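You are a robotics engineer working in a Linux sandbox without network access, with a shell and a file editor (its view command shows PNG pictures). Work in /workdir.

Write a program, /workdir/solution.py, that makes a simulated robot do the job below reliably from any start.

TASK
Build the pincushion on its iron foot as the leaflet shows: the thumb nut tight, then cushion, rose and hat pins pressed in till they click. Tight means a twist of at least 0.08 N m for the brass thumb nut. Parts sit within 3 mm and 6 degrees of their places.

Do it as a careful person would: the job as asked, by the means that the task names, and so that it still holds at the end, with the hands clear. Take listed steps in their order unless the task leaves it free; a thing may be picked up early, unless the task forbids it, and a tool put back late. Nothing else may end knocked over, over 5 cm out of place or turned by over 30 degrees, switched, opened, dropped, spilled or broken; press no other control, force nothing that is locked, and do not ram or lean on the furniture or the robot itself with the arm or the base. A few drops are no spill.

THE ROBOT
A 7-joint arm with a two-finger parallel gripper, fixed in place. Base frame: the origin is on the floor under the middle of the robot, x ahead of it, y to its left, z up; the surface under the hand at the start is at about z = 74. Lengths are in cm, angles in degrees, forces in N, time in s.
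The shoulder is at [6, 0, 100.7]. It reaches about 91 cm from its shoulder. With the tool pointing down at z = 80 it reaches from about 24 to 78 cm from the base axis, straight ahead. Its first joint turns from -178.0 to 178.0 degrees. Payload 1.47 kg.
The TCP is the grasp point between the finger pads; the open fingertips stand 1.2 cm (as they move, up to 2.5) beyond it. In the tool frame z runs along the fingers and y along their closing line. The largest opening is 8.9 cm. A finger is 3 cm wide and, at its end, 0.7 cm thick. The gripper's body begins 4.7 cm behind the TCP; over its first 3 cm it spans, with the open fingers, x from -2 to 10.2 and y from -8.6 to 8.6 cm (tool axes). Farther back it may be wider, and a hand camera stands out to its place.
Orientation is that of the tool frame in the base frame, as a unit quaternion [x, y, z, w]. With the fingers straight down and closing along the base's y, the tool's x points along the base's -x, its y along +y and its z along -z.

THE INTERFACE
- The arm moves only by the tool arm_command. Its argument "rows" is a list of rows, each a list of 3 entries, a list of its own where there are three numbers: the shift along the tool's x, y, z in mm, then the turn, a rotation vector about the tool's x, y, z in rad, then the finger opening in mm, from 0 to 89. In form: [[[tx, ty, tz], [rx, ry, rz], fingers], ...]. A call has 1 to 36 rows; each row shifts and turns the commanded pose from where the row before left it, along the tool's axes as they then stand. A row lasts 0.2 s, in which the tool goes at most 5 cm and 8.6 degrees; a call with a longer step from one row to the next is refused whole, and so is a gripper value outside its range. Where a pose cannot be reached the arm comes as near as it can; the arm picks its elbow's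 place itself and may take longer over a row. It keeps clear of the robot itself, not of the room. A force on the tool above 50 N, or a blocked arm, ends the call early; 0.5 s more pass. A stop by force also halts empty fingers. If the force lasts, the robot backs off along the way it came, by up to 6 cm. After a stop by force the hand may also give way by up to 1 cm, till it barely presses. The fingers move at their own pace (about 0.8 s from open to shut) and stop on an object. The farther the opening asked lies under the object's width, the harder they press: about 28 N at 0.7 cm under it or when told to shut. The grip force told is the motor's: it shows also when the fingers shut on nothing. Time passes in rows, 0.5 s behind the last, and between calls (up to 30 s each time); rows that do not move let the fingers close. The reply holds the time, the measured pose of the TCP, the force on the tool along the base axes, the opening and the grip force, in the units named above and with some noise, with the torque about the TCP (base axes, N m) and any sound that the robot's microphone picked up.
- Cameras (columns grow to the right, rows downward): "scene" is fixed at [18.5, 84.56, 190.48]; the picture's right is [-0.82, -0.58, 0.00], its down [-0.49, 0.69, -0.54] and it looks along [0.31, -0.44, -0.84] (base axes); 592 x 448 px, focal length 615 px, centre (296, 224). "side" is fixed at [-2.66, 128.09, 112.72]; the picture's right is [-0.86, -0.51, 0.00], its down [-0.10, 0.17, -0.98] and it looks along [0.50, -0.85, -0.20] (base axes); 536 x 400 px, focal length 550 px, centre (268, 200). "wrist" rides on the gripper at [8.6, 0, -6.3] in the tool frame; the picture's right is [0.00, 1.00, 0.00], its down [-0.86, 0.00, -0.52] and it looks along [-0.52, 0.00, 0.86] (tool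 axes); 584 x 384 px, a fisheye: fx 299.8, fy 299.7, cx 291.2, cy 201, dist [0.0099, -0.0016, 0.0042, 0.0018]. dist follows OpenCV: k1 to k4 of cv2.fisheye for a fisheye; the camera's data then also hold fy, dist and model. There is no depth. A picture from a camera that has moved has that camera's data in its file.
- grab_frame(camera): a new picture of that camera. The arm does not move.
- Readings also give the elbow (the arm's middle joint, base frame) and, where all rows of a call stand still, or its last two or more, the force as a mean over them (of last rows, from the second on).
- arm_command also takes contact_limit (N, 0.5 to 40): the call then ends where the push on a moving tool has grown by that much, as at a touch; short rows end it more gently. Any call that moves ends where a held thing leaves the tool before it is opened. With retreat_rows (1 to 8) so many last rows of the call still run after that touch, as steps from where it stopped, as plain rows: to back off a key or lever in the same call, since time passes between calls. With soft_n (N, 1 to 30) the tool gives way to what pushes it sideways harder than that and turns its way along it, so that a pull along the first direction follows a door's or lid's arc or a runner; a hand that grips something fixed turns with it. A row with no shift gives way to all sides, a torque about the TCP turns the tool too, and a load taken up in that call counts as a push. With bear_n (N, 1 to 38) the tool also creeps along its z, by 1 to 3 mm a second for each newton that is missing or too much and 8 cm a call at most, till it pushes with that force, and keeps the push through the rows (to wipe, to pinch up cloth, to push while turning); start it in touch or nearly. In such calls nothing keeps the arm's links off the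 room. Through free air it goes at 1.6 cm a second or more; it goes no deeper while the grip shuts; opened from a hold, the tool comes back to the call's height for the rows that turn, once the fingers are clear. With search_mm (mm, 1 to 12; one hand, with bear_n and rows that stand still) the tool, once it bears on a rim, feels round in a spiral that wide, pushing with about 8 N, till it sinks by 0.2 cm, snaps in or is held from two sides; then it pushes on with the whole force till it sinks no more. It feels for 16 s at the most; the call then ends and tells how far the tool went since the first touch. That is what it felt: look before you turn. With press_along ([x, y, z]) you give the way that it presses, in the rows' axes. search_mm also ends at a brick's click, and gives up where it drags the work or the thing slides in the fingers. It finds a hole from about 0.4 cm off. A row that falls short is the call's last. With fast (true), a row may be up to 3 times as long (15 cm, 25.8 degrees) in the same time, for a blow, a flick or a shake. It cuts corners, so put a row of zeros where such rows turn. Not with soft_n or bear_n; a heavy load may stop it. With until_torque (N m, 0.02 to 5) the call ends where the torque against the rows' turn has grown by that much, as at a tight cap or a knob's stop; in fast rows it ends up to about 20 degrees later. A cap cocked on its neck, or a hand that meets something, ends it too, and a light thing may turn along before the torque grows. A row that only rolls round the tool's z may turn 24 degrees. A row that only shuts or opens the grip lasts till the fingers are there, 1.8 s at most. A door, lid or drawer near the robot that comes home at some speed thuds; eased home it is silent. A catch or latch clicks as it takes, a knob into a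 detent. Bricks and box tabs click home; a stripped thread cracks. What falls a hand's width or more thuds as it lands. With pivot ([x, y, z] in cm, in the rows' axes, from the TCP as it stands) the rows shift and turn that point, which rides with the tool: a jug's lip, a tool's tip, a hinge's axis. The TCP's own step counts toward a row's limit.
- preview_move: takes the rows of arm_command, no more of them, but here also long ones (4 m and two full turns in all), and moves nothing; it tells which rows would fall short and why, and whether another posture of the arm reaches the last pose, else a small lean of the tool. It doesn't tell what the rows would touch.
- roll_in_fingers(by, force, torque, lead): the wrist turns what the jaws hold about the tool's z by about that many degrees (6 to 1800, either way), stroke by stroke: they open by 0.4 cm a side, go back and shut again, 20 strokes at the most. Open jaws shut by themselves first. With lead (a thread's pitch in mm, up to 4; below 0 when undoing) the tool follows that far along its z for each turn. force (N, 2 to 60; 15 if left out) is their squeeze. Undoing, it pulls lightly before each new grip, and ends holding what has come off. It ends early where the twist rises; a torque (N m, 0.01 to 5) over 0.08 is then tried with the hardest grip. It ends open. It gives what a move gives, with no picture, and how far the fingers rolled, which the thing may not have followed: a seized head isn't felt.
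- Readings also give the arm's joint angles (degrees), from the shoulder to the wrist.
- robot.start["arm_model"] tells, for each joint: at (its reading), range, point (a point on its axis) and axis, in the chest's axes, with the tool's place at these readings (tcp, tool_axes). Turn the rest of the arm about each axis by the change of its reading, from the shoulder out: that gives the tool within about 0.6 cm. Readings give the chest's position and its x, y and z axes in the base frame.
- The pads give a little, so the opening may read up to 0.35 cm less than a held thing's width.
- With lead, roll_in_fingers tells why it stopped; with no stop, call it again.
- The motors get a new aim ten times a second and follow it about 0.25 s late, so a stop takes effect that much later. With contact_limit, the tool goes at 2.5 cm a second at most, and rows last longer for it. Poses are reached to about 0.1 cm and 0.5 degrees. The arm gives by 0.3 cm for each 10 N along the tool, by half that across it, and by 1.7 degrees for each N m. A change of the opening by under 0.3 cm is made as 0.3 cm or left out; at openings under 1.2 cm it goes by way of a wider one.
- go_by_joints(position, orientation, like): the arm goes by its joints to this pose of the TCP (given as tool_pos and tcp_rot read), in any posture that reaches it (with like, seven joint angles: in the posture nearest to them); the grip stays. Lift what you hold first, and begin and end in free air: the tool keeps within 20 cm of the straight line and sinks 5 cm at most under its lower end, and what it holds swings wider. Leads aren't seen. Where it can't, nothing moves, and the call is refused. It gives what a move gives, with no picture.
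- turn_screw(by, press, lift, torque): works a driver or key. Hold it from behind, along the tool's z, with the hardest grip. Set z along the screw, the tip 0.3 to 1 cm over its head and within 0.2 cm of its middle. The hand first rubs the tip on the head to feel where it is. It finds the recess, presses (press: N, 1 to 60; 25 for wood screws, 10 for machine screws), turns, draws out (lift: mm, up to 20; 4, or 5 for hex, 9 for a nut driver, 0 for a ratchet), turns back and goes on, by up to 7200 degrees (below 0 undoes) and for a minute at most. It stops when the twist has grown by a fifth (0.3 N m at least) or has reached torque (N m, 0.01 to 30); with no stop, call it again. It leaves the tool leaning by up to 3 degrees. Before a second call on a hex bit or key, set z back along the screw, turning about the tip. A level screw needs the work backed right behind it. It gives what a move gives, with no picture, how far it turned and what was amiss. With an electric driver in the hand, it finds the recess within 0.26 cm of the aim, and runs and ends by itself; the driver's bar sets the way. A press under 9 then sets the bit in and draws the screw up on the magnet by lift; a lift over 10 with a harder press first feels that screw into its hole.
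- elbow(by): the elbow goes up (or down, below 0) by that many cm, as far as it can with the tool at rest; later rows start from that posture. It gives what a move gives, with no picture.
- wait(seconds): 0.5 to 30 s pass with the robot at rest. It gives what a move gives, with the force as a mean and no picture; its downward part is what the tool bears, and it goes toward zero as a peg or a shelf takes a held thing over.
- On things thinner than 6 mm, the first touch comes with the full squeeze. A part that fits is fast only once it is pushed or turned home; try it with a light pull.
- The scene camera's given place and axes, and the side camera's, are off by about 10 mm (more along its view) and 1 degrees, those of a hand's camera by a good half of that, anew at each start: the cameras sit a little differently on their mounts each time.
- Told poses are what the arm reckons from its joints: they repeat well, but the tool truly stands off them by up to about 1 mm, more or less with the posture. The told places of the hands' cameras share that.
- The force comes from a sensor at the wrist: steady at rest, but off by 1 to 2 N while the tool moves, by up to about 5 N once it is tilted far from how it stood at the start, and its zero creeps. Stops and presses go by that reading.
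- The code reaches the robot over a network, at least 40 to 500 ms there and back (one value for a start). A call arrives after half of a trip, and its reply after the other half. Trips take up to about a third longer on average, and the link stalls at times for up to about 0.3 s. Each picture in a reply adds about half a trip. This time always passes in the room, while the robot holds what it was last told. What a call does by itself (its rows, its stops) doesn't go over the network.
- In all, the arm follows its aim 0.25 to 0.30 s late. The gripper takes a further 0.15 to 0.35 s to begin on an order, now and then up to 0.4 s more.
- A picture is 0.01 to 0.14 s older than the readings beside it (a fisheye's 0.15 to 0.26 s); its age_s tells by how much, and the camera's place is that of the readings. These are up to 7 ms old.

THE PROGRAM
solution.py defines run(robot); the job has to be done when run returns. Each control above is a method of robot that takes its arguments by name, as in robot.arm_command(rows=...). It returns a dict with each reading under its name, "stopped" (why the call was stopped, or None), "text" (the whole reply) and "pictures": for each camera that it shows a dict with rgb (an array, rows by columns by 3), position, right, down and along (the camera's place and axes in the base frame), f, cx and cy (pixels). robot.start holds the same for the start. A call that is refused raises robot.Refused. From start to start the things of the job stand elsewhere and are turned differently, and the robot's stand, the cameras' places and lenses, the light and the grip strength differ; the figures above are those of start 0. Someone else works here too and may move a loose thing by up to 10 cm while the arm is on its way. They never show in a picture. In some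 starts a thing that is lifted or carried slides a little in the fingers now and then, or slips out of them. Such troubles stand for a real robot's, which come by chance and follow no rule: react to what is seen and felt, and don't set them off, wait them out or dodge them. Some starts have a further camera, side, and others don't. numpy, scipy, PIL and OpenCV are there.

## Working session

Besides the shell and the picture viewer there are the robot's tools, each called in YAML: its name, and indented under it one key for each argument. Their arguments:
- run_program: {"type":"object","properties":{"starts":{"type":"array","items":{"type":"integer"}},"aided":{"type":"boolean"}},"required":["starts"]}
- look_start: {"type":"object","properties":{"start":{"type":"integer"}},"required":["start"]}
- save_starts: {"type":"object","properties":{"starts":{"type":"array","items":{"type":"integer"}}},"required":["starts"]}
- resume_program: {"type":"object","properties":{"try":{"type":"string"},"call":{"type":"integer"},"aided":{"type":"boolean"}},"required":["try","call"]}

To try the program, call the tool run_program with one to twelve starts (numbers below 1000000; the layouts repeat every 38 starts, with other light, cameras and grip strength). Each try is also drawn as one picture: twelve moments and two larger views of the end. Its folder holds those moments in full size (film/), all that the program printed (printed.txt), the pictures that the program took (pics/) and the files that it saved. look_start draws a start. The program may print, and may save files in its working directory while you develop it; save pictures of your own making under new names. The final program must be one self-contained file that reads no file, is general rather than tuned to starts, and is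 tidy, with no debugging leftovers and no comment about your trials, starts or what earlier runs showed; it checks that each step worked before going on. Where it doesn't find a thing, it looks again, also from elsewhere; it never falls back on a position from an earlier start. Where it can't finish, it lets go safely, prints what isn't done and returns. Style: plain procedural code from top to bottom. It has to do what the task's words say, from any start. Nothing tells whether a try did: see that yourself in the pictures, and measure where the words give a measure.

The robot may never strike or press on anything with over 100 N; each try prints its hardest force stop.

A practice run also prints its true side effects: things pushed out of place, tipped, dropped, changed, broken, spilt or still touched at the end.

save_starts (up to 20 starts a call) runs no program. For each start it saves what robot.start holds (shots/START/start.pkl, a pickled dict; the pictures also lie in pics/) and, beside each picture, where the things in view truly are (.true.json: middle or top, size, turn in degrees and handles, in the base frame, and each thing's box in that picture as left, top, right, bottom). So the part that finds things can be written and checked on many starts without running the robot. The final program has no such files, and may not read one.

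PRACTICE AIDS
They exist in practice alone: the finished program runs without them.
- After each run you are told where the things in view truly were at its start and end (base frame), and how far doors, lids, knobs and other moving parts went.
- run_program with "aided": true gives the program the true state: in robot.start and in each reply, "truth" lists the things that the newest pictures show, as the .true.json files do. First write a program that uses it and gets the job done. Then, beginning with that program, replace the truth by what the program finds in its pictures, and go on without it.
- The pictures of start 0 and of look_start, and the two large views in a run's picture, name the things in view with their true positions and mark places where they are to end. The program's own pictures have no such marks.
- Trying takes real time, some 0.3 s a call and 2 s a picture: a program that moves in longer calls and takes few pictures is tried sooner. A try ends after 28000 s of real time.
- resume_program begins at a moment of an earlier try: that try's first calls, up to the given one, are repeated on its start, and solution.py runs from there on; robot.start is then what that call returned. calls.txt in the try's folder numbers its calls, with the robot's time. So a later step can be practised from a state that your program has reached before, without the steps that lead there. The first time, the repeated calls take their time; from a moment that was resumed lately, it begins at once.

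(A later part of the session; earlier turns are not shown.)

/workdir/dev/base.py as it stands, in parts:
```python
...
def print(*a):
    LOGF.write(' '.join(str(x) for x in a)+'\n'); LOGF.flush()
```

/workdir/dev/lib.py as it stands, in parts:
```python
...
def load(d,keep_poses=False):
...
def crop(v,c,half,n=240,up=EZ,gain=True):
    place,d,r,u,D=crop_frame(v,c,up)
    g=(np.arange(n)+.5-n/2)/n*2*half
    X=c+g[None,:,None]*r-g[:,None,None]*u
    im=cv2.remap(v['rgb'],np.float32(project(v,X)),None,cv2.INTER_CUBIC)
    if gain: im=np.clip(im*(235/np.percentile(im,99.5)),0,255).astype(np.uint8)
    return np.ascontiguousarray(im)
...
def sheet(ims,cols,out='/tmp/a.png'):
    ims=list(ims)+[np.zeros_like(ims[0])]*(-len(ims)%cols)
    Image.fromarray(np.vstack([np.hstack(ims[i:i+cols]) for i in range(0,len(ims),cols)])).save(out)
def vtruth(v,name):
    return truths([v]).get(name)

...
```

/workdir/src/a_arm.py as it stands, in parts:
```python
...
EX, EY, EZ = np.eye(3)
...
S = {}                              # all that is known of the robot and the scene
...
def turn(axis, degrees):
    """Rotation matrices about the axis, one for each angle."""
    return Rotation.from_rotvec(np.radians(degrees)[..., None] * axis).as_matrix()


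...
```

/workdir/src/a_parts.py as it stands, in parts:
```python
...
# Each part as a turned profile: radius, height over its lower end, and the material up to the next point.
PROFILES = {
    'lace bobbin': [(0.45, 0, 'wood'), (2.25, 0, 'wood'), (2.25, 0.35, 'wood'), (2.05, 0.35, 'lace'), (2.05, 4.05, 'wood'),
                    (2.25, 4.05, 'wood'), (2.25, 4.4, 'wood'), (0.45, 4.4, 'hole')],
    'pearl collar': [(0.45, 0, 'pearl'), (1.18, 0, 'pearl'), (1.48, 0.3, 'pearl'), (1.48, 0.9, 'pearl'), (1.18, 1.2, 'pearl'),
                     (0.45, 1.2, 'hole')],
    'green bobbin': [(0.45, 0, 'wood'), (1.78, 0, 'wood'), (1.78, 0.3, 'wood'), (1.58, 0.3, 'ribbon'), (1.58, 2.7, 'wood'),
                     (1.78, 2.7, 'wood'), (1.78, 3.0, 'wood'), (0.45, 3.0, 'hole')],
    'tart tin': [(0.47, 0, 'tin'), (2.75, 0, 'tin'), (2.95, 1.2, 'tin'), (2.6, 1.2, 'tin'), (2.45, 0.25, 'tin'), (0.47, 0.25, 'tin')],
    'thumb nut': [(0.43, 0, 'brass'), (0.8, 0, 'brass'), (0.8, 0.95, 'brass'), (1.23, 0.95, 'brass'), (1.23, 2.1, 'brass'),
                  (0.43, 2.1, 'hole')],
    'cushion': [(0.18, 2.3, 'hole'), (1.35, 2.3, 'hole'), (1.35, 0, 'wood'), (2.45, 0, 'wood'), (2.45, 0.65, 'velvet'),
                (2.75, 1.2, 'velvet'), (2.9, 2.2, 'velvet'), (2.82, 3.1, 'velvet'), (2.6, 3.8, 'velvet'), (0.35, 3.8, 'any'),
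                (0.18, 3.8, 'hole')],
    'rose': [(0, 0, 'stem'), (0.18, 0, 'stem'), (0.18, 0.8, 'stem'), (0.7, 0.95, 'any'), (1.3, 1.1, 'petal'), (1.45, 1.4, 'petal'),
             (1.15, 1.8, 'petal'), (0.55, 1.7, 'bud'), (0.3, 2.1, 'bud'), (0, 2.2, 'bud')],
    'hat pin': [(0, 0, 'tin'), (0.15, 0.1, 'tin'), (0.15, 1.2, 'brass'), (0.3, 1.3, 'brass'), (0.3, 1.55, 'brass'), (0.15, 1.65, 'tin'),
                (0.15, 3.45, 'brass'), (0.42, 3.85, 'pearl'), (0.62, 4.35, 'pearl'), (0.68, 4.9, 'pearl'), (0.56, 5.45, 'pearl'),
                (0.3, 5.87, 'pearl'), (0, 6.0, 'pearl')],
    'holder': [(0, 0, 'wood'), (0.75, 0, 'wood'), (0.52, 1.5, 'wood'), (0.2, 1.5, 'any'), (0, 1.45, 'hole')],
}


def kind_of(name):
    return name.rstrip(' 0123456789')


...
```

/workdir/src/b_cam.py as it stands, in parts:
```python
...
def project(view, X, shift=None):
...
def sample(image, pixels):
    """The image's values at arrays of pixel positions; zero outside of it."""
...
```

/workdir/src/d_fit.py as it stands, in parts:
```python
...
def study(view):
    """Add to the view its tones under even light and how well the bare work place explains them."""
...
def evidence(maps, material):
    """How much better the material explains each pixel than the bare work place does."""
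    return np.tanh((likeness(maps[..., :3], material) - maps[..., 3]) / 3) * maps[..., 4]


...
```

View /tmp/a.png

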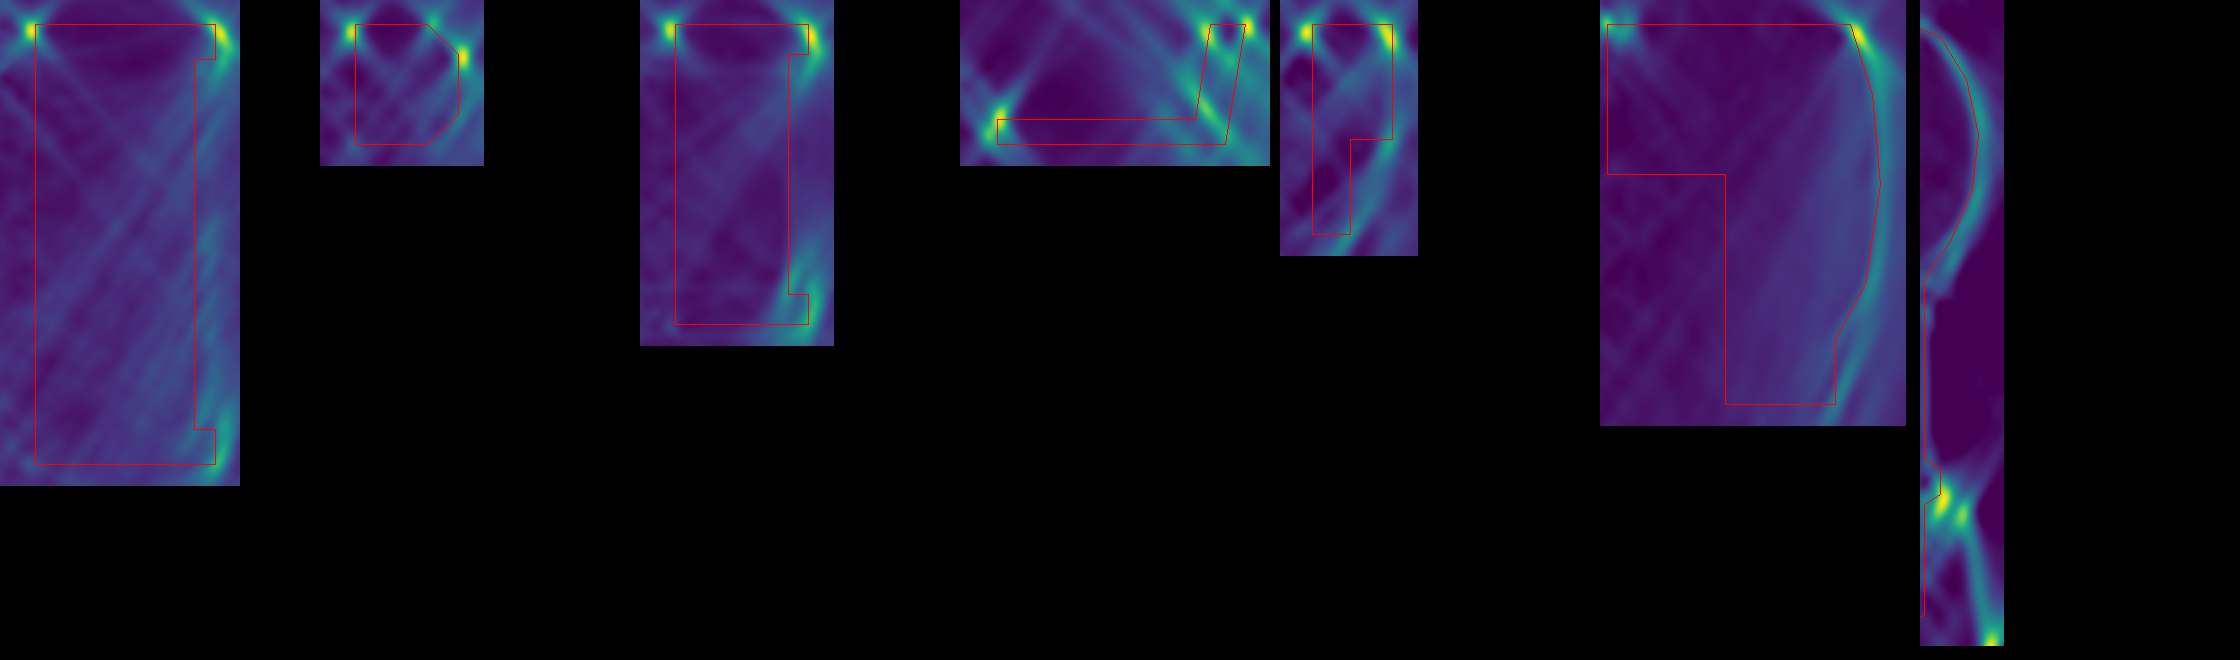

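```bash
cd /workdir; python3 - <<'E'
s=open('/workdir/src/a_parts.py').read()
a=s.index("PROFILES = {"); b=s.index("def kind_of")
s=s[:a]+'''PROFILES = {
    'lace bobbin': [(0.41, 0, 'wood'), (2.28, 0.04, 'wood'), (2.3, 0.36, 'wood'), (2.1, 0.38, 'lace'), (2.1, 4.0, 'wood'),
                    (2.3, 4.02, 'wood'), (2.28, 4.34, 'wood'), (0.41, 4.38, 'hole')],
    'pearl collar': [(0.41, 0.03, 'pearl'), (1.21, 0, 'pearl'), (1.51, 0.3, 'pearl'), (1.51, 0.9, 'pearl'),
                     (1.21, 1.2, 'pearl'), (0.41, 1.17, 'hole')],
    'green bobbin': [(0.41, 0, 'wood'), (1.79, 0.05, 'wood'), (1.8, 0.33, 'wood'), (1.6, 0.35, 'ribbon'), (1.6, 2.63, 'wood'),
                     (1.8, 2.65, 'wood'), (1.79, 2.93, 'wood'), (0.41, 2.98, 'hole')],
    'tart tin': [(0.47, 0, 'tin'), (2.8, 0.05, 'tin'), (2.96, 1.2, 'tin'), (2.57, 1.17, 'tin'), (2.54, 0.33, 'tin'),
                 (0.47, 0.28, 'tin')],
    'thumb nut': [(0.38, 0, 'brass'), (0.78, 0.02, 'brass'), (0.78, 0.92, 'brass'), (1.19, 0.94, 'brass'),
                  (1.19, 2.02, 'brass'), (0.38, 2.06, 'hole')],
    'cushion': [(0.16, 2.3, 'hole'), (1.35, 2.3, 'hole'), (1.35, 0, 'wood'), (2.48, 0.03, 'wood'), (2.5, 0.65, 'velvet'),
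                (2.81, 1.2, 'velvet'), (2.93, 2.2, 'velvet'), (2.86, 3.1, 'velvet'), (2.64, 3.77, 'velvet'),
                (0.33, 3.79, 'any'), (0.16, 3.8, 'hole')],
    'rose': [(0, 0, 'stem'), (0.18, 0, 'stem'), (0.18, 0.8, 'stem'), (0.7, 0.95, 'any'), (1.3, 1.1, 'petal'),
             (1.45, 1.4, 'petal'), (1.15, 1.8, 'petal'), (0.55, 1.7, 'bud'), (0.3, 2.1, 'bud'), (0, 2.2, 'bud')],
    'hat pin': [(0, 0, 'tin'), (0.14, 0.1, 'tin'), (0.14, 1.15, 'brass'), (0.3, 1.22, 'brass'), (0.3, 1.38, 'brass'),
                (0.14, 1.52, 'tin'), (0.14, 3.4, 'brass'), (0.42, 3.74, 'pearl'), (0.65, 4.3, 'pearl'), (0.7, 4.85, 'pearl'),
                (0.6, 5.4, 'pearl'), (0.33, 5.84, 'pearl'), (0, 6.02, 'pearl')],
    'holder': [(0, 0, 'wood'), (0.78, 0, 'wood'), (0.52, 1.45, 'wood'), (0.2, 1.45, 'any'), (0, 1.4, 'hole')],
}


'''+s[b:]
open('/workdir/src/a_parts.py','w').write(s)
E
cat > dev/carve.py <<'E'
exec(open('/workdir/dev/lib.py').read())
g=np.arange(-1.9,1.91,.04); z=np.arange(0,2.41,.04)
X=np.stack(np.meshgrid(g,g,z,indexing='ij'),-1)
out=[]; ims=[]
for d in ('runs/014_start42','runs/014_start58'):
    V=load(d); W=[v for v in V if v['tag']=='rose']; t=vtruth(W[0],'rose'); c=np.array(t['centre']); c[2]=S['board'][2]
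    R=turn(EZ,t['yaw']); vals=[]
    for v in W:
        maps=study(v); e=np.max([evidence(maps,m) for m in ('petal','bud','stem')],0); e[maps[...,4]<1]=1
        u=project(v,X@R.T+c); val=sample(np.float32(e-1),u)+1; vals.append(val.astype(np.float16))
        if len(ims)<16: ims.append(crop(dict(v,rgb=np.uint8(np.dstack([e*127+128]*3))),c+[0,0,1.1],2.2,gain=False))
    vals=np.sort(np.array(vals),0); occ=vals[2].astype(np.float32)>0; out.append(occ)
    print(len(W),t['yaw'],'stem',X[:,:,8:14][occ[:,:,8:14]].mean(0),X[occ].min(0),X[occ].max(0))
    top=np.where(occ,X[...,2],0).max(2); bot=np.where(occ,X[...,2],2.4).min(2)
    for im in (top,bot):
        ims.append(cv2.resize(cv2.applyColorMap(np.uint8(im.T[::-1]/2.4*255),cv2.COLORMAP_TURBO)[...,::-1],(240,240),interpolation=cv2.INTER_NEAREST))
    for ax in (0,1):
        im=np.zeros((96,96,3),np.uint8); im[:61]=np.uint8(np.clip(occ.sum(ax).T[::-1]*4+60*occ.any(ax).T[::-1],0,255))[...,None]; ims.append(cv2.resize(im,(240,240)))
np.save('/tmp/occ.npy',np.array(out)); sheet(ims,8)
E
python3 dev/carve.py
```

```text
47 90.0 stem [ 0.09 -0.15  0.42] [-1.3  -1.62  0.08] [1.46 1.46 2.2 ]
47 -25.0 stem [ 0.09 -0.05  0.41] [-1.3  -1.46  0.04] [1.5  1.58 2.28]
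```

View /tmp/a.png

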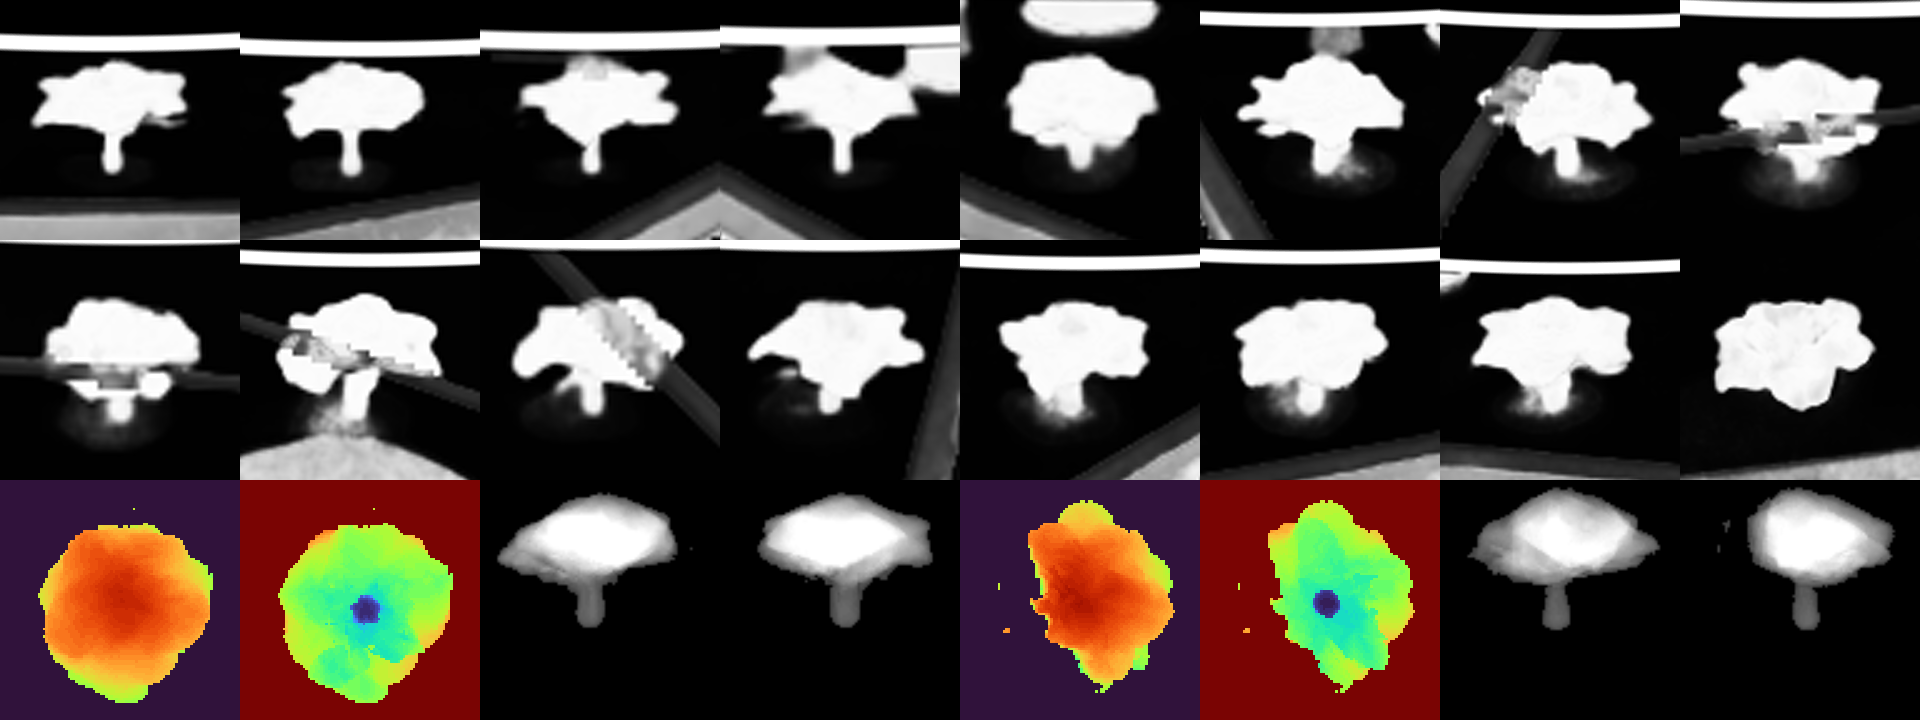

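```bash
cd /workdir; ls; ls src dev runs; wc -l src/*.py dev/*.py; cat build.py; cat src/a_arm.py
```

```text
build.py
dev
pics
runs
shots
solution.py
src
start0
dev:
armm.py
base.py
cal0.py
carve.py
collect.py
collect2.py
dbg.py
evalfit.py
kin.py
lib.py
mont.py
pick0.py
refine.py
rose1.py
show.sh
tones.py

runs:
003_start9
004_start0
005_start0
006_start1
006_start2
007_start35
008_start35
009_start35
010_start35
011_start18
011_start21
011_start25
012_start43
012_start63
013_start40
013_start41
013_start42
013_start47
013_start49
013_start50
013_start53
013_start54
013_start58
013_start60
013_start72
013_start74
014_start42
014_start58
015_start42
015_start49
015_start50
015_start53

src:
a_arm.py
a_parts.py
b_cam.py
c_room.py
d_fit.py
e_survey.py
  126 src/a_arm.py
   61 src/a_parts.py
  167 src/b_cam.py
  125 src/c_room.py
  238 src/d_fit.py
   45 src/e_survey.py
    1 dev/armm.py
   92 dev/base.py
   70 dev/cal0.py
   19 dev/carve.py
   23 dev/collect.py
   35 dev/collect2.py
   29 dev/dbg.py
   25 dev/evalfit.py
   11 dev/kin.py
   53 dev/lib.py
   12 dev/mont.py
   14 dev/pick0.py
   31 dev/refine.py
   20 dev/rose1.py
   22 dev/tones.py
 1219 total
import sys,glob
src=''.join(open(f).read() for f in sorted(glob.glob('/workdir/src/*.py')))
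for t in sys.argv[1:]: src+='\n\n'+open(t).read()
open('/workdir/solution.py','w').write(src.rstrip()+'\n')
compile(src,'solution.py','exec')
print(len(src.split('\n')),'lines')
"""Build the pincushion on its iron foot. Lengths are in cm, angles in degrees."""
import cv2
import numpy as np
from scipy.spatial.transform import Rotation

EX, EY, EZ = np.eye(3)
DOWN = np.diag([-1.0, 1.0, -1.0])   # tool axes with the fingers straight down
TABLE = 74.0                        # height of the table top
BOARD = (12.5, 28.0, 1.1)           # half depth, half length and thickness of the project board
ROD = 13.2                          # height of the rod's tip over the board
LEAFLET = (21.05, 26.5, 30.0)       # half width, height and lean of the leaflet
WIDE = 8.9                          # largest opening of the fingers

S = {}                              # all that is known of the robot and the scene


# ---------------------------------------------------------------- geometry

def unit(v):
    return v / (np.linalg.norm(v, axis=-1, keepdims=True) + 1e-12)


def turn(axis, degrees):
    """Rotation matrices about the axis, one for each angle."""
    return Rotation.from_rotvec(np.radians(degrees)[..., None] * axis).as_matrix()


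def angle(a, b):
    return np.degrees(np.arccos(np.clip((unit(a) * unit(b)).sum(-1), -1, 1)))


def swing(a, b):
    """The smallest rotation that takes direction a to direction b."""
    return turn(unit(np.cross(a, b) + 1e-9 * across(a)), angle(a, b))


def across(a):
    return unit(np.cross(a, [0.0123, 0.9998, 0.0157]))


def grid(*values):
    return [g.ravel() for g in np.meshgrid(*values, indexing='ij')]


# ---------------------------------------------------------------- the arm

def note(reply):
    S['p'] = np.array(reply['tool_pos'], float)
    S['R'] = Rotation.from_quat(reply['tcp_rot']).as_matrix()
    S['q'] = np.array(reply['joint angles'], float)
    S['width'] = reply['width']
    S['force'] = np.array(reply['contact_force'], float)
    S['clicks'] += 'snap' in str(reply.get('heard', ''))
    return reply


def forward(q):
    """Tool poses, and points and directions of the joint axes, for rows of joint angles."""
    arm = S['arm']
    R, t = np.tile(np.eye(3), (len(q), 1, 1)), np.tile(S['chest'], (len(q), 1))
    points, axes = [], []
    for j in range(7):
        point, axis = np.array(arm['point'][j]), unit(np.array(arm['axis'][j]))
        points.append(R @ point + t)
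        axes.append(R @ axis)
        R = R @ turn(axis, q[:, j] - arm['at'][j])
        t = points[-1] - R @ point
    return R @ arm['tcp'] + t, R @ np.transpose(arm['tool_axes']), np.stack(points, 1), np.stack(axes, 1)


def inverse(p, R):
    """Elbow-up joint angles for tool poses, and which of them are well within reach."""
    p, R = p.reshape(-1, 3), R.reshape(-1, 3, 3)
    low, high = np.transpose(S['arm']['range'])
    wrist = p - 24 * R[:, :, 2] - S['chest'] - S['arm']['point'][0]
    q = np.tile([0.0, 15, 0, 85, 0, 70, 0], (len(p), 1))
    q[:, 0] = np.degrees(np.arctan2(wrist[:, 1], wrist[:, 0]))
    rest = np.swapaxes(forward(q)[1], 1, 2) @ R
    q[:, 6] = np.degrees(np.arctan2(rest[:, 1, 0] - rest[:, 0, 1], rest[:, 0, 0] + rest[:, 1, 1]))
    ease = np.array([1, 1, 0.3, 1, 1, 1, 1])[:, None]
    for _ in range(24):
        p1, R1, points, axes = forward(q)
        error = np.hstack([p - p1, 25 * Rotation.from_matrix(R @ np.swapaxes(R1, 1, 2)).as_rotvec()])
        J = np.concatenate([np.cross(axes, p1[:, None] - points), 25 * axes], 2)
        step = (J * ease) @ np.linalg.solve(np.swapaxes(J, 1, 2) @ (J * ease) + 2 * np.eye(6), error[..., None])
        step = np.degrees(step[..., 0])
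        q += step / np.maximum(1, np.abs(step).max(1, keepdims=True) / 25)
        q[:, :6] = np.clip(q[:, :6], low[:6] + 5, high[:6] - 5)
    q[:, 6] = (q[:, 6] + 180) % 360 - 180
    return q, (np.linalg.norm(error, axis=1) < 0.05) & (np.abs(q[:, 6]) < 163) & (q[:, 3] < 150)


def rows_through(poses, step):
    """Rows that lead from the present pose through the given ones."""
    rows, p, R = [], S['p'], S['R']
    for p1, R1 in poses:
        spin = Rotation.from_matrix(R.T @ R1).as_rotvec()
        n = int(np.ceil(max(1e-3, np.linalg.norm(p1 - p) / step, np.degrees(np.linalg.norm(spin)) / 8.3)))
        for i in range(n):
            axes = R @ Rotation.from_rotvec(spin * i / n).as_matrix()
            rows.append([(10 * (p1 - p) @ axes / n).tolist(), (spin / n).tolist(), 10 * S['opening']])
        p, R = p1, R1
    return rows


def rest_rows(n):
    return [[[0, 0, 0], [0, 0, 0], 10 * S['opening']]] * n


def send(robot, rows, **options):
    """Run the rows; True if nothing stopped them."""
    for i in range(0, len(rows), 36):
        if note(robot.arm_command(rows=rows[i:i + 36], **options))['stopped']:
            return False
    return True


def move(robot, p, R=None, step=3.0, rest=0, **options):
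    return send(robot, rows_through([(p, S['R'] if R is None else R)], step) + rest_rows(rest), **options)


def set_fingers(robot, opening):
    S['opening'] = float(np.clip(opening, 0, WIDE))
    send(robot, rest_rows(2))
```

```bash
cd /workdir; cat src/a_parts.py src/b_cam.py
```

```text
# ---------------------------------------------------------------- the parts

# Colours of the materials under even light, as lightness, blueness and greenness: their means, then their spreads.
TONES = {
    'lilac': (0, 0.08, -0.105, 0.12, 0.06, 0.02),
    'table': (0.04, 0.02, 0.075, 0.12, 0.06, 0.02),
    'border': (0.25, -0.13, -0.03, 0.2, 0.07, 0.03),
    'black': (-1.35, 0.1, 0.02, 0.35, 0.1, 0.04),
    'any': (-0.3, -0.2, -0.04, 0.6, 0.3, 0.1),
    'wood': (-0.15, -0.52, -0.08, 0.28, 0.12, 0.03),
    'lace': (-0.2, -0.2, -0.04, 0.28, 0.1, 0.025),
    'ribbon': (-0.5, -0.02, 0.08, 0.22, 0.12, 0.04),
    'pearl': (0.2, -0.17, -0.08, 0.22, 0.06, 0.02),
    'tin': (-0.1, -0.12, -0.04, 0.38, 0.08, 0.02),
    'brass': (-0.45, -0.88, 0.01, 0.35, 0.2, 0.05),
    'velvet': (-0.4, -0.3, -0.37, 0.22, 0.09, 0.07),
    'petal': (0.05, -0.27, -0.02, 0.25, 0.09, 0.02),
    'bud': (-0.4, -0.4, -0.01, 0.25, 0.11, 0.02),
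    'stem': (-1.15, -0.05, 0.06, 0.35, 0.15, 0.05),
    'hole': (-1.2, -0.4, -0.05, 0.55, 0.3, 0.07),
}

# Each part as a turned profile: radius, height over its lower end, and the material up to the next point.
PROFILES = {
    'lace bobbin': [(0.41, 0, 'wood'), (2.28, 0.04, 'wood'), (2.3, 0.36, 'wood'), (2.1, 0.38, 'lace'), (2.1, 4.0, 'wood'),
                    (2.3, 4.02, 'wood'), (2.28, 4.34, 'wood'), (0.41, 4.38, 'hole')],
    'pearl collar': [(0.41, 0.03, 'pearl'), (1.21, 0, 'pearl'), (1.51, 0.3, 'pearl'), (1.51, 0.9, 'pearl'),
                     (1.21, 1.2, 'pearl'), (0.41, 1.17, 'hole')],
    'green bobbin': [(0.41, 0, 'wood'), (1.79, 0.05, 'wood'), (1.8, 0.33, 'wood'), (1.6, 0.35, 'ribbon'), (1.6, 2.63, 'wood'),
                     (1.8, 2.65, 'wood'), (1.79, 2.93, 'wood'), (0.41, 2.98, 'hole')],
    'tart tin': [(0.47, 0, 'tin'), (2.8, 0.05, 'tin'), (2.96, 1.2, 'tin'), (2.57, 1.17, 'tin'), (2.54, 0.33, 'tin'),
                 (0.47, 0.28, 'tin')],
    'thumb nut': [(0.38, 0, 'brass'), (0.78, 0.02, 'brass'), (0.78, 0.92, 'brass'), (1.19, 0.94, 'brass'),
                  (1.19, 2.02, 'brass'), (0.38, 2.06, 'hole')],
    'cushion': [(0.16, 2.3, 'hole'), (1.35, 2.3, 'hole'), (1.35, 0, 'wood'), (2.48, 0.03, 'wood'), (2.5, 0.65, 'velvet'),
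                (2.81, 1.2, 'velvet'), (2.93, 2.2, 'velvet'), (2.86, 3.1, 'velvet'), (2.64, 3.77, 'velvet'),
                (0.33, 3.79, 'any'), (0.16, 3.8, 'hole')],
    'rose': [(0, 0, 'stem'), (0.18, 0, 'stem'), (0.18, 0.8, 'stem'), (0.7, 0.95, 'any'), (1.3, 1.1, 'petal'),
             (1.45, 1.4, 'petal'), (1.15, 1.8, 'petal'), (0.55, 1.7, 'bud'), (0.3, 2.1, 'bud'), (0, 2.2, 'bud')],
    'hat pin': [(0, 0, 'tin'), (0.14, 0.1, 'tin'), (0.14, 1.15, 'brass'), (0.3, 1.22, 'brass'), (0.3, 1.38, 'brass'),
                (0.14, 1.52, 'tin'), (0.14, 3.4, 'brass'), (0.42, 3.74, 'pearl'), (0.65, 4.3, 'pearl'), (0.7, 4.85, 'pearl'),
                (0.6, 5.4, 'pearl'), (0.33, 5.84, 'pearl'), (0, 6.02, 'pearl')],
    'holder': [(0, 0, 'wood'), (0.78, 0, 'wood'), (0.52, 1.45, 'wood'), (0.2, 1.45, 'any'), (0, 1.4, 'hole')],
}


def kind_of(name):
    return name.rstrip(' 0123456789')


def profile_of(name):
    """Radii and heights from the part's middle."""
    profile = np.array([point[:2] for point in PROFILES[kind_of(name)]], float)
    return profile - [0, profile[:, 1].max() / 2]


def size_of(name):
    """Radius and half height."""
    return profile_of(name).max(0)


# ---------------------------------------------------------------- pictures

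def view_of(picture):
    """A picture with the camera's told pose and the colours on a logarithmic scale."""
    log = np.log(cv2.GaussianBlur(np.float32(picture['rgb']), (0, 0), 0.7) + 8)
    axes = Rotation.from_matrix(np.transpose([picture['right'], picture['down'], picture['along']])).as_matrix()
    return dict(picture, log=log, told=(np.array(picture['position'], float), axes))


def lens_of(view, shift=None):
    """Place and axes of the camera, corrected for how it truly sits on the hand."""
    place, axes = view['told']
    if 'dist' not in view:
        return place, axes
    shift = S['lens shift'] if shift is None else shift
    return place + axes @ shift[:3], axes @ Rotation.from_rotvec(shift[3:6]).as_matrix()


def project(view, X, shift=None):
    place, axes = lens_of(view, shift)
    Y = (X - place) @ axes
    if 'dist' not in view:
        return Y[..., :2] / np.maximum(Y[..., 2:], 1e-3) * view['f'] + [view['cx'], view['cy']]
    r = np.hypot(Y[..., 0], Y[..., 1]) + 1e-9
    theta = np.arctan2(r, Y[..., 2])
    t, k = theta * theta, view['dist']
    scale = theta * (1 + t * (k[0] + t * (k[1] + t * (k[2] + t * k[3])))) / r
    return Y[..., :2] * scale[..., None] * [view['f'], view['fy']] + [view['cx'], view['cy']]


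def sample(image, pixels):
    """The image's values at arrays of pixel positions; zero outside of it."""
    flat = np.float32(pixels).reshape(-1, 2)
    n = len(flat)
    flat = np.vstack([flat, np.zeros((-n % 1024, 2), np.float32)]).reshape(-1, 1024, 2)
    values = cv2.remap(image, flat, None, cv2.INTER_LINEAR).reshape((-1,) + image.shape[2:])
    return values[:n].reshape(pixels.shape[:-1] + image.shape[2:])


def open_pixels(view):
    """One where the picture shows the scene, zero on the fingers and beyond the lens's circle."""
    mask = np.zeros(view['rgb'].shape[:2], np.uint8)
    if 'dist' not in view:
        return np.float32(mask + 1)
    mask[4:-4, 4:-4] = 1
    rows, columns = np.indices(mask.shape)
    mask[np.hypot(columns - view['cx'], rows - view['cy']) > 315] = 0
    tip = fingertip(view['width'])
    for side in (-1, 1):
        for shape in (((0, 0), (0.75, 0), (0, 3.9), (1.5, 3.9)), ((0, 3.9), (1.9, 3.9), (1.0, 6), (4.2, 6))):
            corners = [(x, side * (view['width'] / 2 + y), tip - back) for y, back in shape for x in (-1.55, 1.55)]
            outline = cv2.convexHull(np.int32(project(view, view['p'] + np.array(corners) @ view['R'].T)))
            cv2.fillConvexPoly(mask, outline, 0)
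            cv2.polylines(mask, [outline], True, 0, 6)
    return np.float32(mask)


def look(robot):
    view = dict(view_of(robot.grab_frame(camera='wrist')['pictures']['wrist']), width=S['width'], holding=S['held'])
    view['R'] = view['told'][1] @ S['lens axes'].T
    view['p'] = view['told'][0] - view['R'] @ S['lens place']
    return view


# ---------------------------------------------------------------- the board and the leaflet

def find_board(views):
    """Middle of the lilac board, from where the views show lilac on the table; None if they don't."""
    x, y = np.arange(20, 100, 0.5), np.arange(-70, 80, 0.5)
    plane = np.stack(grid(x, y, [TABLE + BOARD[2]]), -1).reshape(len(x), len(y), 3)
    votes, weight = 0, 0
    for view in views:
        log = cv2.GaussianBlur(view['log'], (0, 0), 1.5)
        pixels = project(view, plane)
        seen = sample(open_pixels(view), pixels) > 0.99
        red, green, blue = np.moveaxis(sample(log, pixels), -1, 0)
        lilac = (0.4 * red + 0.6 * blue - green > 0.07) & (blue - red > -0.12) & (green > 3.9)
        votes, weight = votes + lilac * seen, weight + seen
    votes = np.float32(np.where(weight > 0, votes / np.maximum(weight, 1) - 0.4, 0))
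    cover = cv2.blur(votes, (int(4 * BOARD[1]) - 1, int(4 * BOARD[0]) - 1))
    if cover.max() < 0.12:
        return None
    return plane[cover > cover.max() - 0.004].mean(0)


def fit_outline(views, outline, start, spread, reaches):
    """Fit parameters so that the outline's points lie where the pictures grow brighter along its normals."""
    x, masks = start.copy(), [open_pixels(view) for view in views]
    for reach in reaches:
        A, b = [], []
        steps = np.arange(-reach - 1, reach + 1.1, 0.5)
        for view, mask in zip(views, masks):
            pixels, beside, outside = outline(view, x)
            along = unit(beside - pixels)
            normal = along[:, ::-1] * [1, -1]
            normal *= np.sign(((outside - pixels) * normal).sum(1))[:, None]
            line = pixels[:, None] + steps[:, None] * normal[:, None]
            profile = sum(sample(view['log'], line + o * along[:, None])[..., 1] for o in (-1.5, 0, 1.5)) / 3
            rise = profile[:, 2:] - profile[:, :-2]
            i, j = np.arange(len(rise)), rise[:, 1:-1].argmax(1) + 1
            bend = np.minimum(rise[i, j - 1] - 2 * rise[i, j] + rise[i, j + 1], -1e-6)
            offset = steps[j + 1] + np.clip(0.25 * (rise[i, j - 1] - rise[i, j + 1]) / bend, -0.5, 0.5)
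            good = (sample(mask, line).min(1) > 0.99) & (rise[i, j] > 0.025) & (profile.min(1) > 3.7)
            J = [((outline(view, x + 1e-4 * e)[0] - pixels) * normal).sum(1) / 1e-4 for e in np.eye(len(x))]
            A.append(np.transpose(J)[good])
            b.append(offset[good])
        A, b, step = np.vstack(A), np.concatenate(b), np.zeros(len(x))
        for cut in (reach, 0.6 * reach, 0.4 * reach):
            weight = np.clip(1 - ((b - A @ step) / max(cut, 1)) ** 2, 0, 1) ** 2
            step = np.linalg.solve(A.T @ (A * weight[:, None]) + np.diag(spread ** -2.0),
                                   A.T @ (weight * b) + (start - x) / spread ** 2)
        x = x + step
    return x, weight.sum() / max(len(b), 100)


def board_outline(view, x):
    """The inner edge of the board's pale border; x is the lens shift, the board's place and turn, the border."""
    a, b = np.arange(-11, 11.1, 0.5), np.arange(-26.5, 26.6, 0.5)
    half = np.array(BOARD[:2]) - x[10]
    points = np.array([(s * half[0], y, 0) for s in (-1, 1) for y in b] + [(y, s * half[1], 0) for s in (-1, 1) for y in a])
    normals = np.repeat([-EX, EX, -EY, EY], [len(b), len(b), len(a), len(a)], 0)
    points = np.stack([points, points + 0.01 * np.cross(EZ, normals), points + 0.01 * normals])
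    return project(view, points @ turn(EZ, x[9]).T + x[6:9], x)


def leaflet_outline(view, x):
    """The lower edge and the sides of the leaflet; x is the middle of that edge and its turn."""
    up = turn(EY, LEAFLET[2]) @ EZ
    a, b = np.arange(-20, 20.1, 1.0), np.arange(1, 12.1, 0.5)
    points = np.array([y * EY for y in a] + [s * LEAFLET[0] * EY + h * up for s in (-1, 1) for h in b])
    counts = [len(a), len(b), len(b)]
    points = np.stack([points, points + 0.01 * np.repeat([EY, up, up], counts, 0),
                       points + 0.01 * np.repeat([up, EY, -EY], counts, 0)])
    return project(view, points @ turn(EZ, x[2]).T + [x[0], x[1], TABLE + 0.55])


def set_board(middle, yaw):
    S['board'], S['board axes'], S['rod'] = middle, turn(EZ, yaw), middle + ROD * EZ


def measure_board(views):
    """Find how the wrist camera sits on the hand together with the board's exact pose; True if they fit."""
    start = np.r_[np.zeros(6), S['board'], 0, 0.6]
    spread = np.r_[0.5, 0.5, 0.5, 0.01, 0.01, 0.01, 3, 3, 0.02, 3, 0.1]
    x, share = fit_outline(views, board_outline, start, spread, (16, 13, 10, 8, 6, 4, 3, 2, 2, 2))
    if share > 0.6:
        S['lens shift'] = x[:6]
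        set_board(x[6:9], x[9])
    return share > 0.6


def measure_leaflet(views):
    """Find the leaflet behind the board; till then all the room there counts as taken."""
    places = np.stack(grid(np.arange(13, 24, 0.5), np.arange(-15, 15, 0.5), [0]), -1) + S['board'] * [1, 1, 0]
    contrast = np.zeros(len(places))
    for view in views:
        mask = open_pixels(view)
        edge, _, inside = np.swapaxes([leaflet_outline(view, x) for x in places], 0, 1)
        sides = np.stack([edge + 4 * unit(inside - edge), edge - 4 * unit(inside - edge)])
        light = sample(view['log'], sides)[..., 0]
        contrast += (np.clip(light[0] - light[1], -0.3, 0.3) * (sample(mask, sides).min(0) > 0.99)).sum(1)
    x, share = fit_outline(views, leaflet_outline, places[contrast.argmax()], np.array([2.0, 2, 3]), (8, 6, 4, 3, 3))
    if share > 0.5:
        S['leaflet'], S['leaflet axes'] = np.array([x[0] - 0.3, x[1], TABLE]), turn(EZ, x[2])
        S['leaflet reach'] = LEAFLET[0]
```

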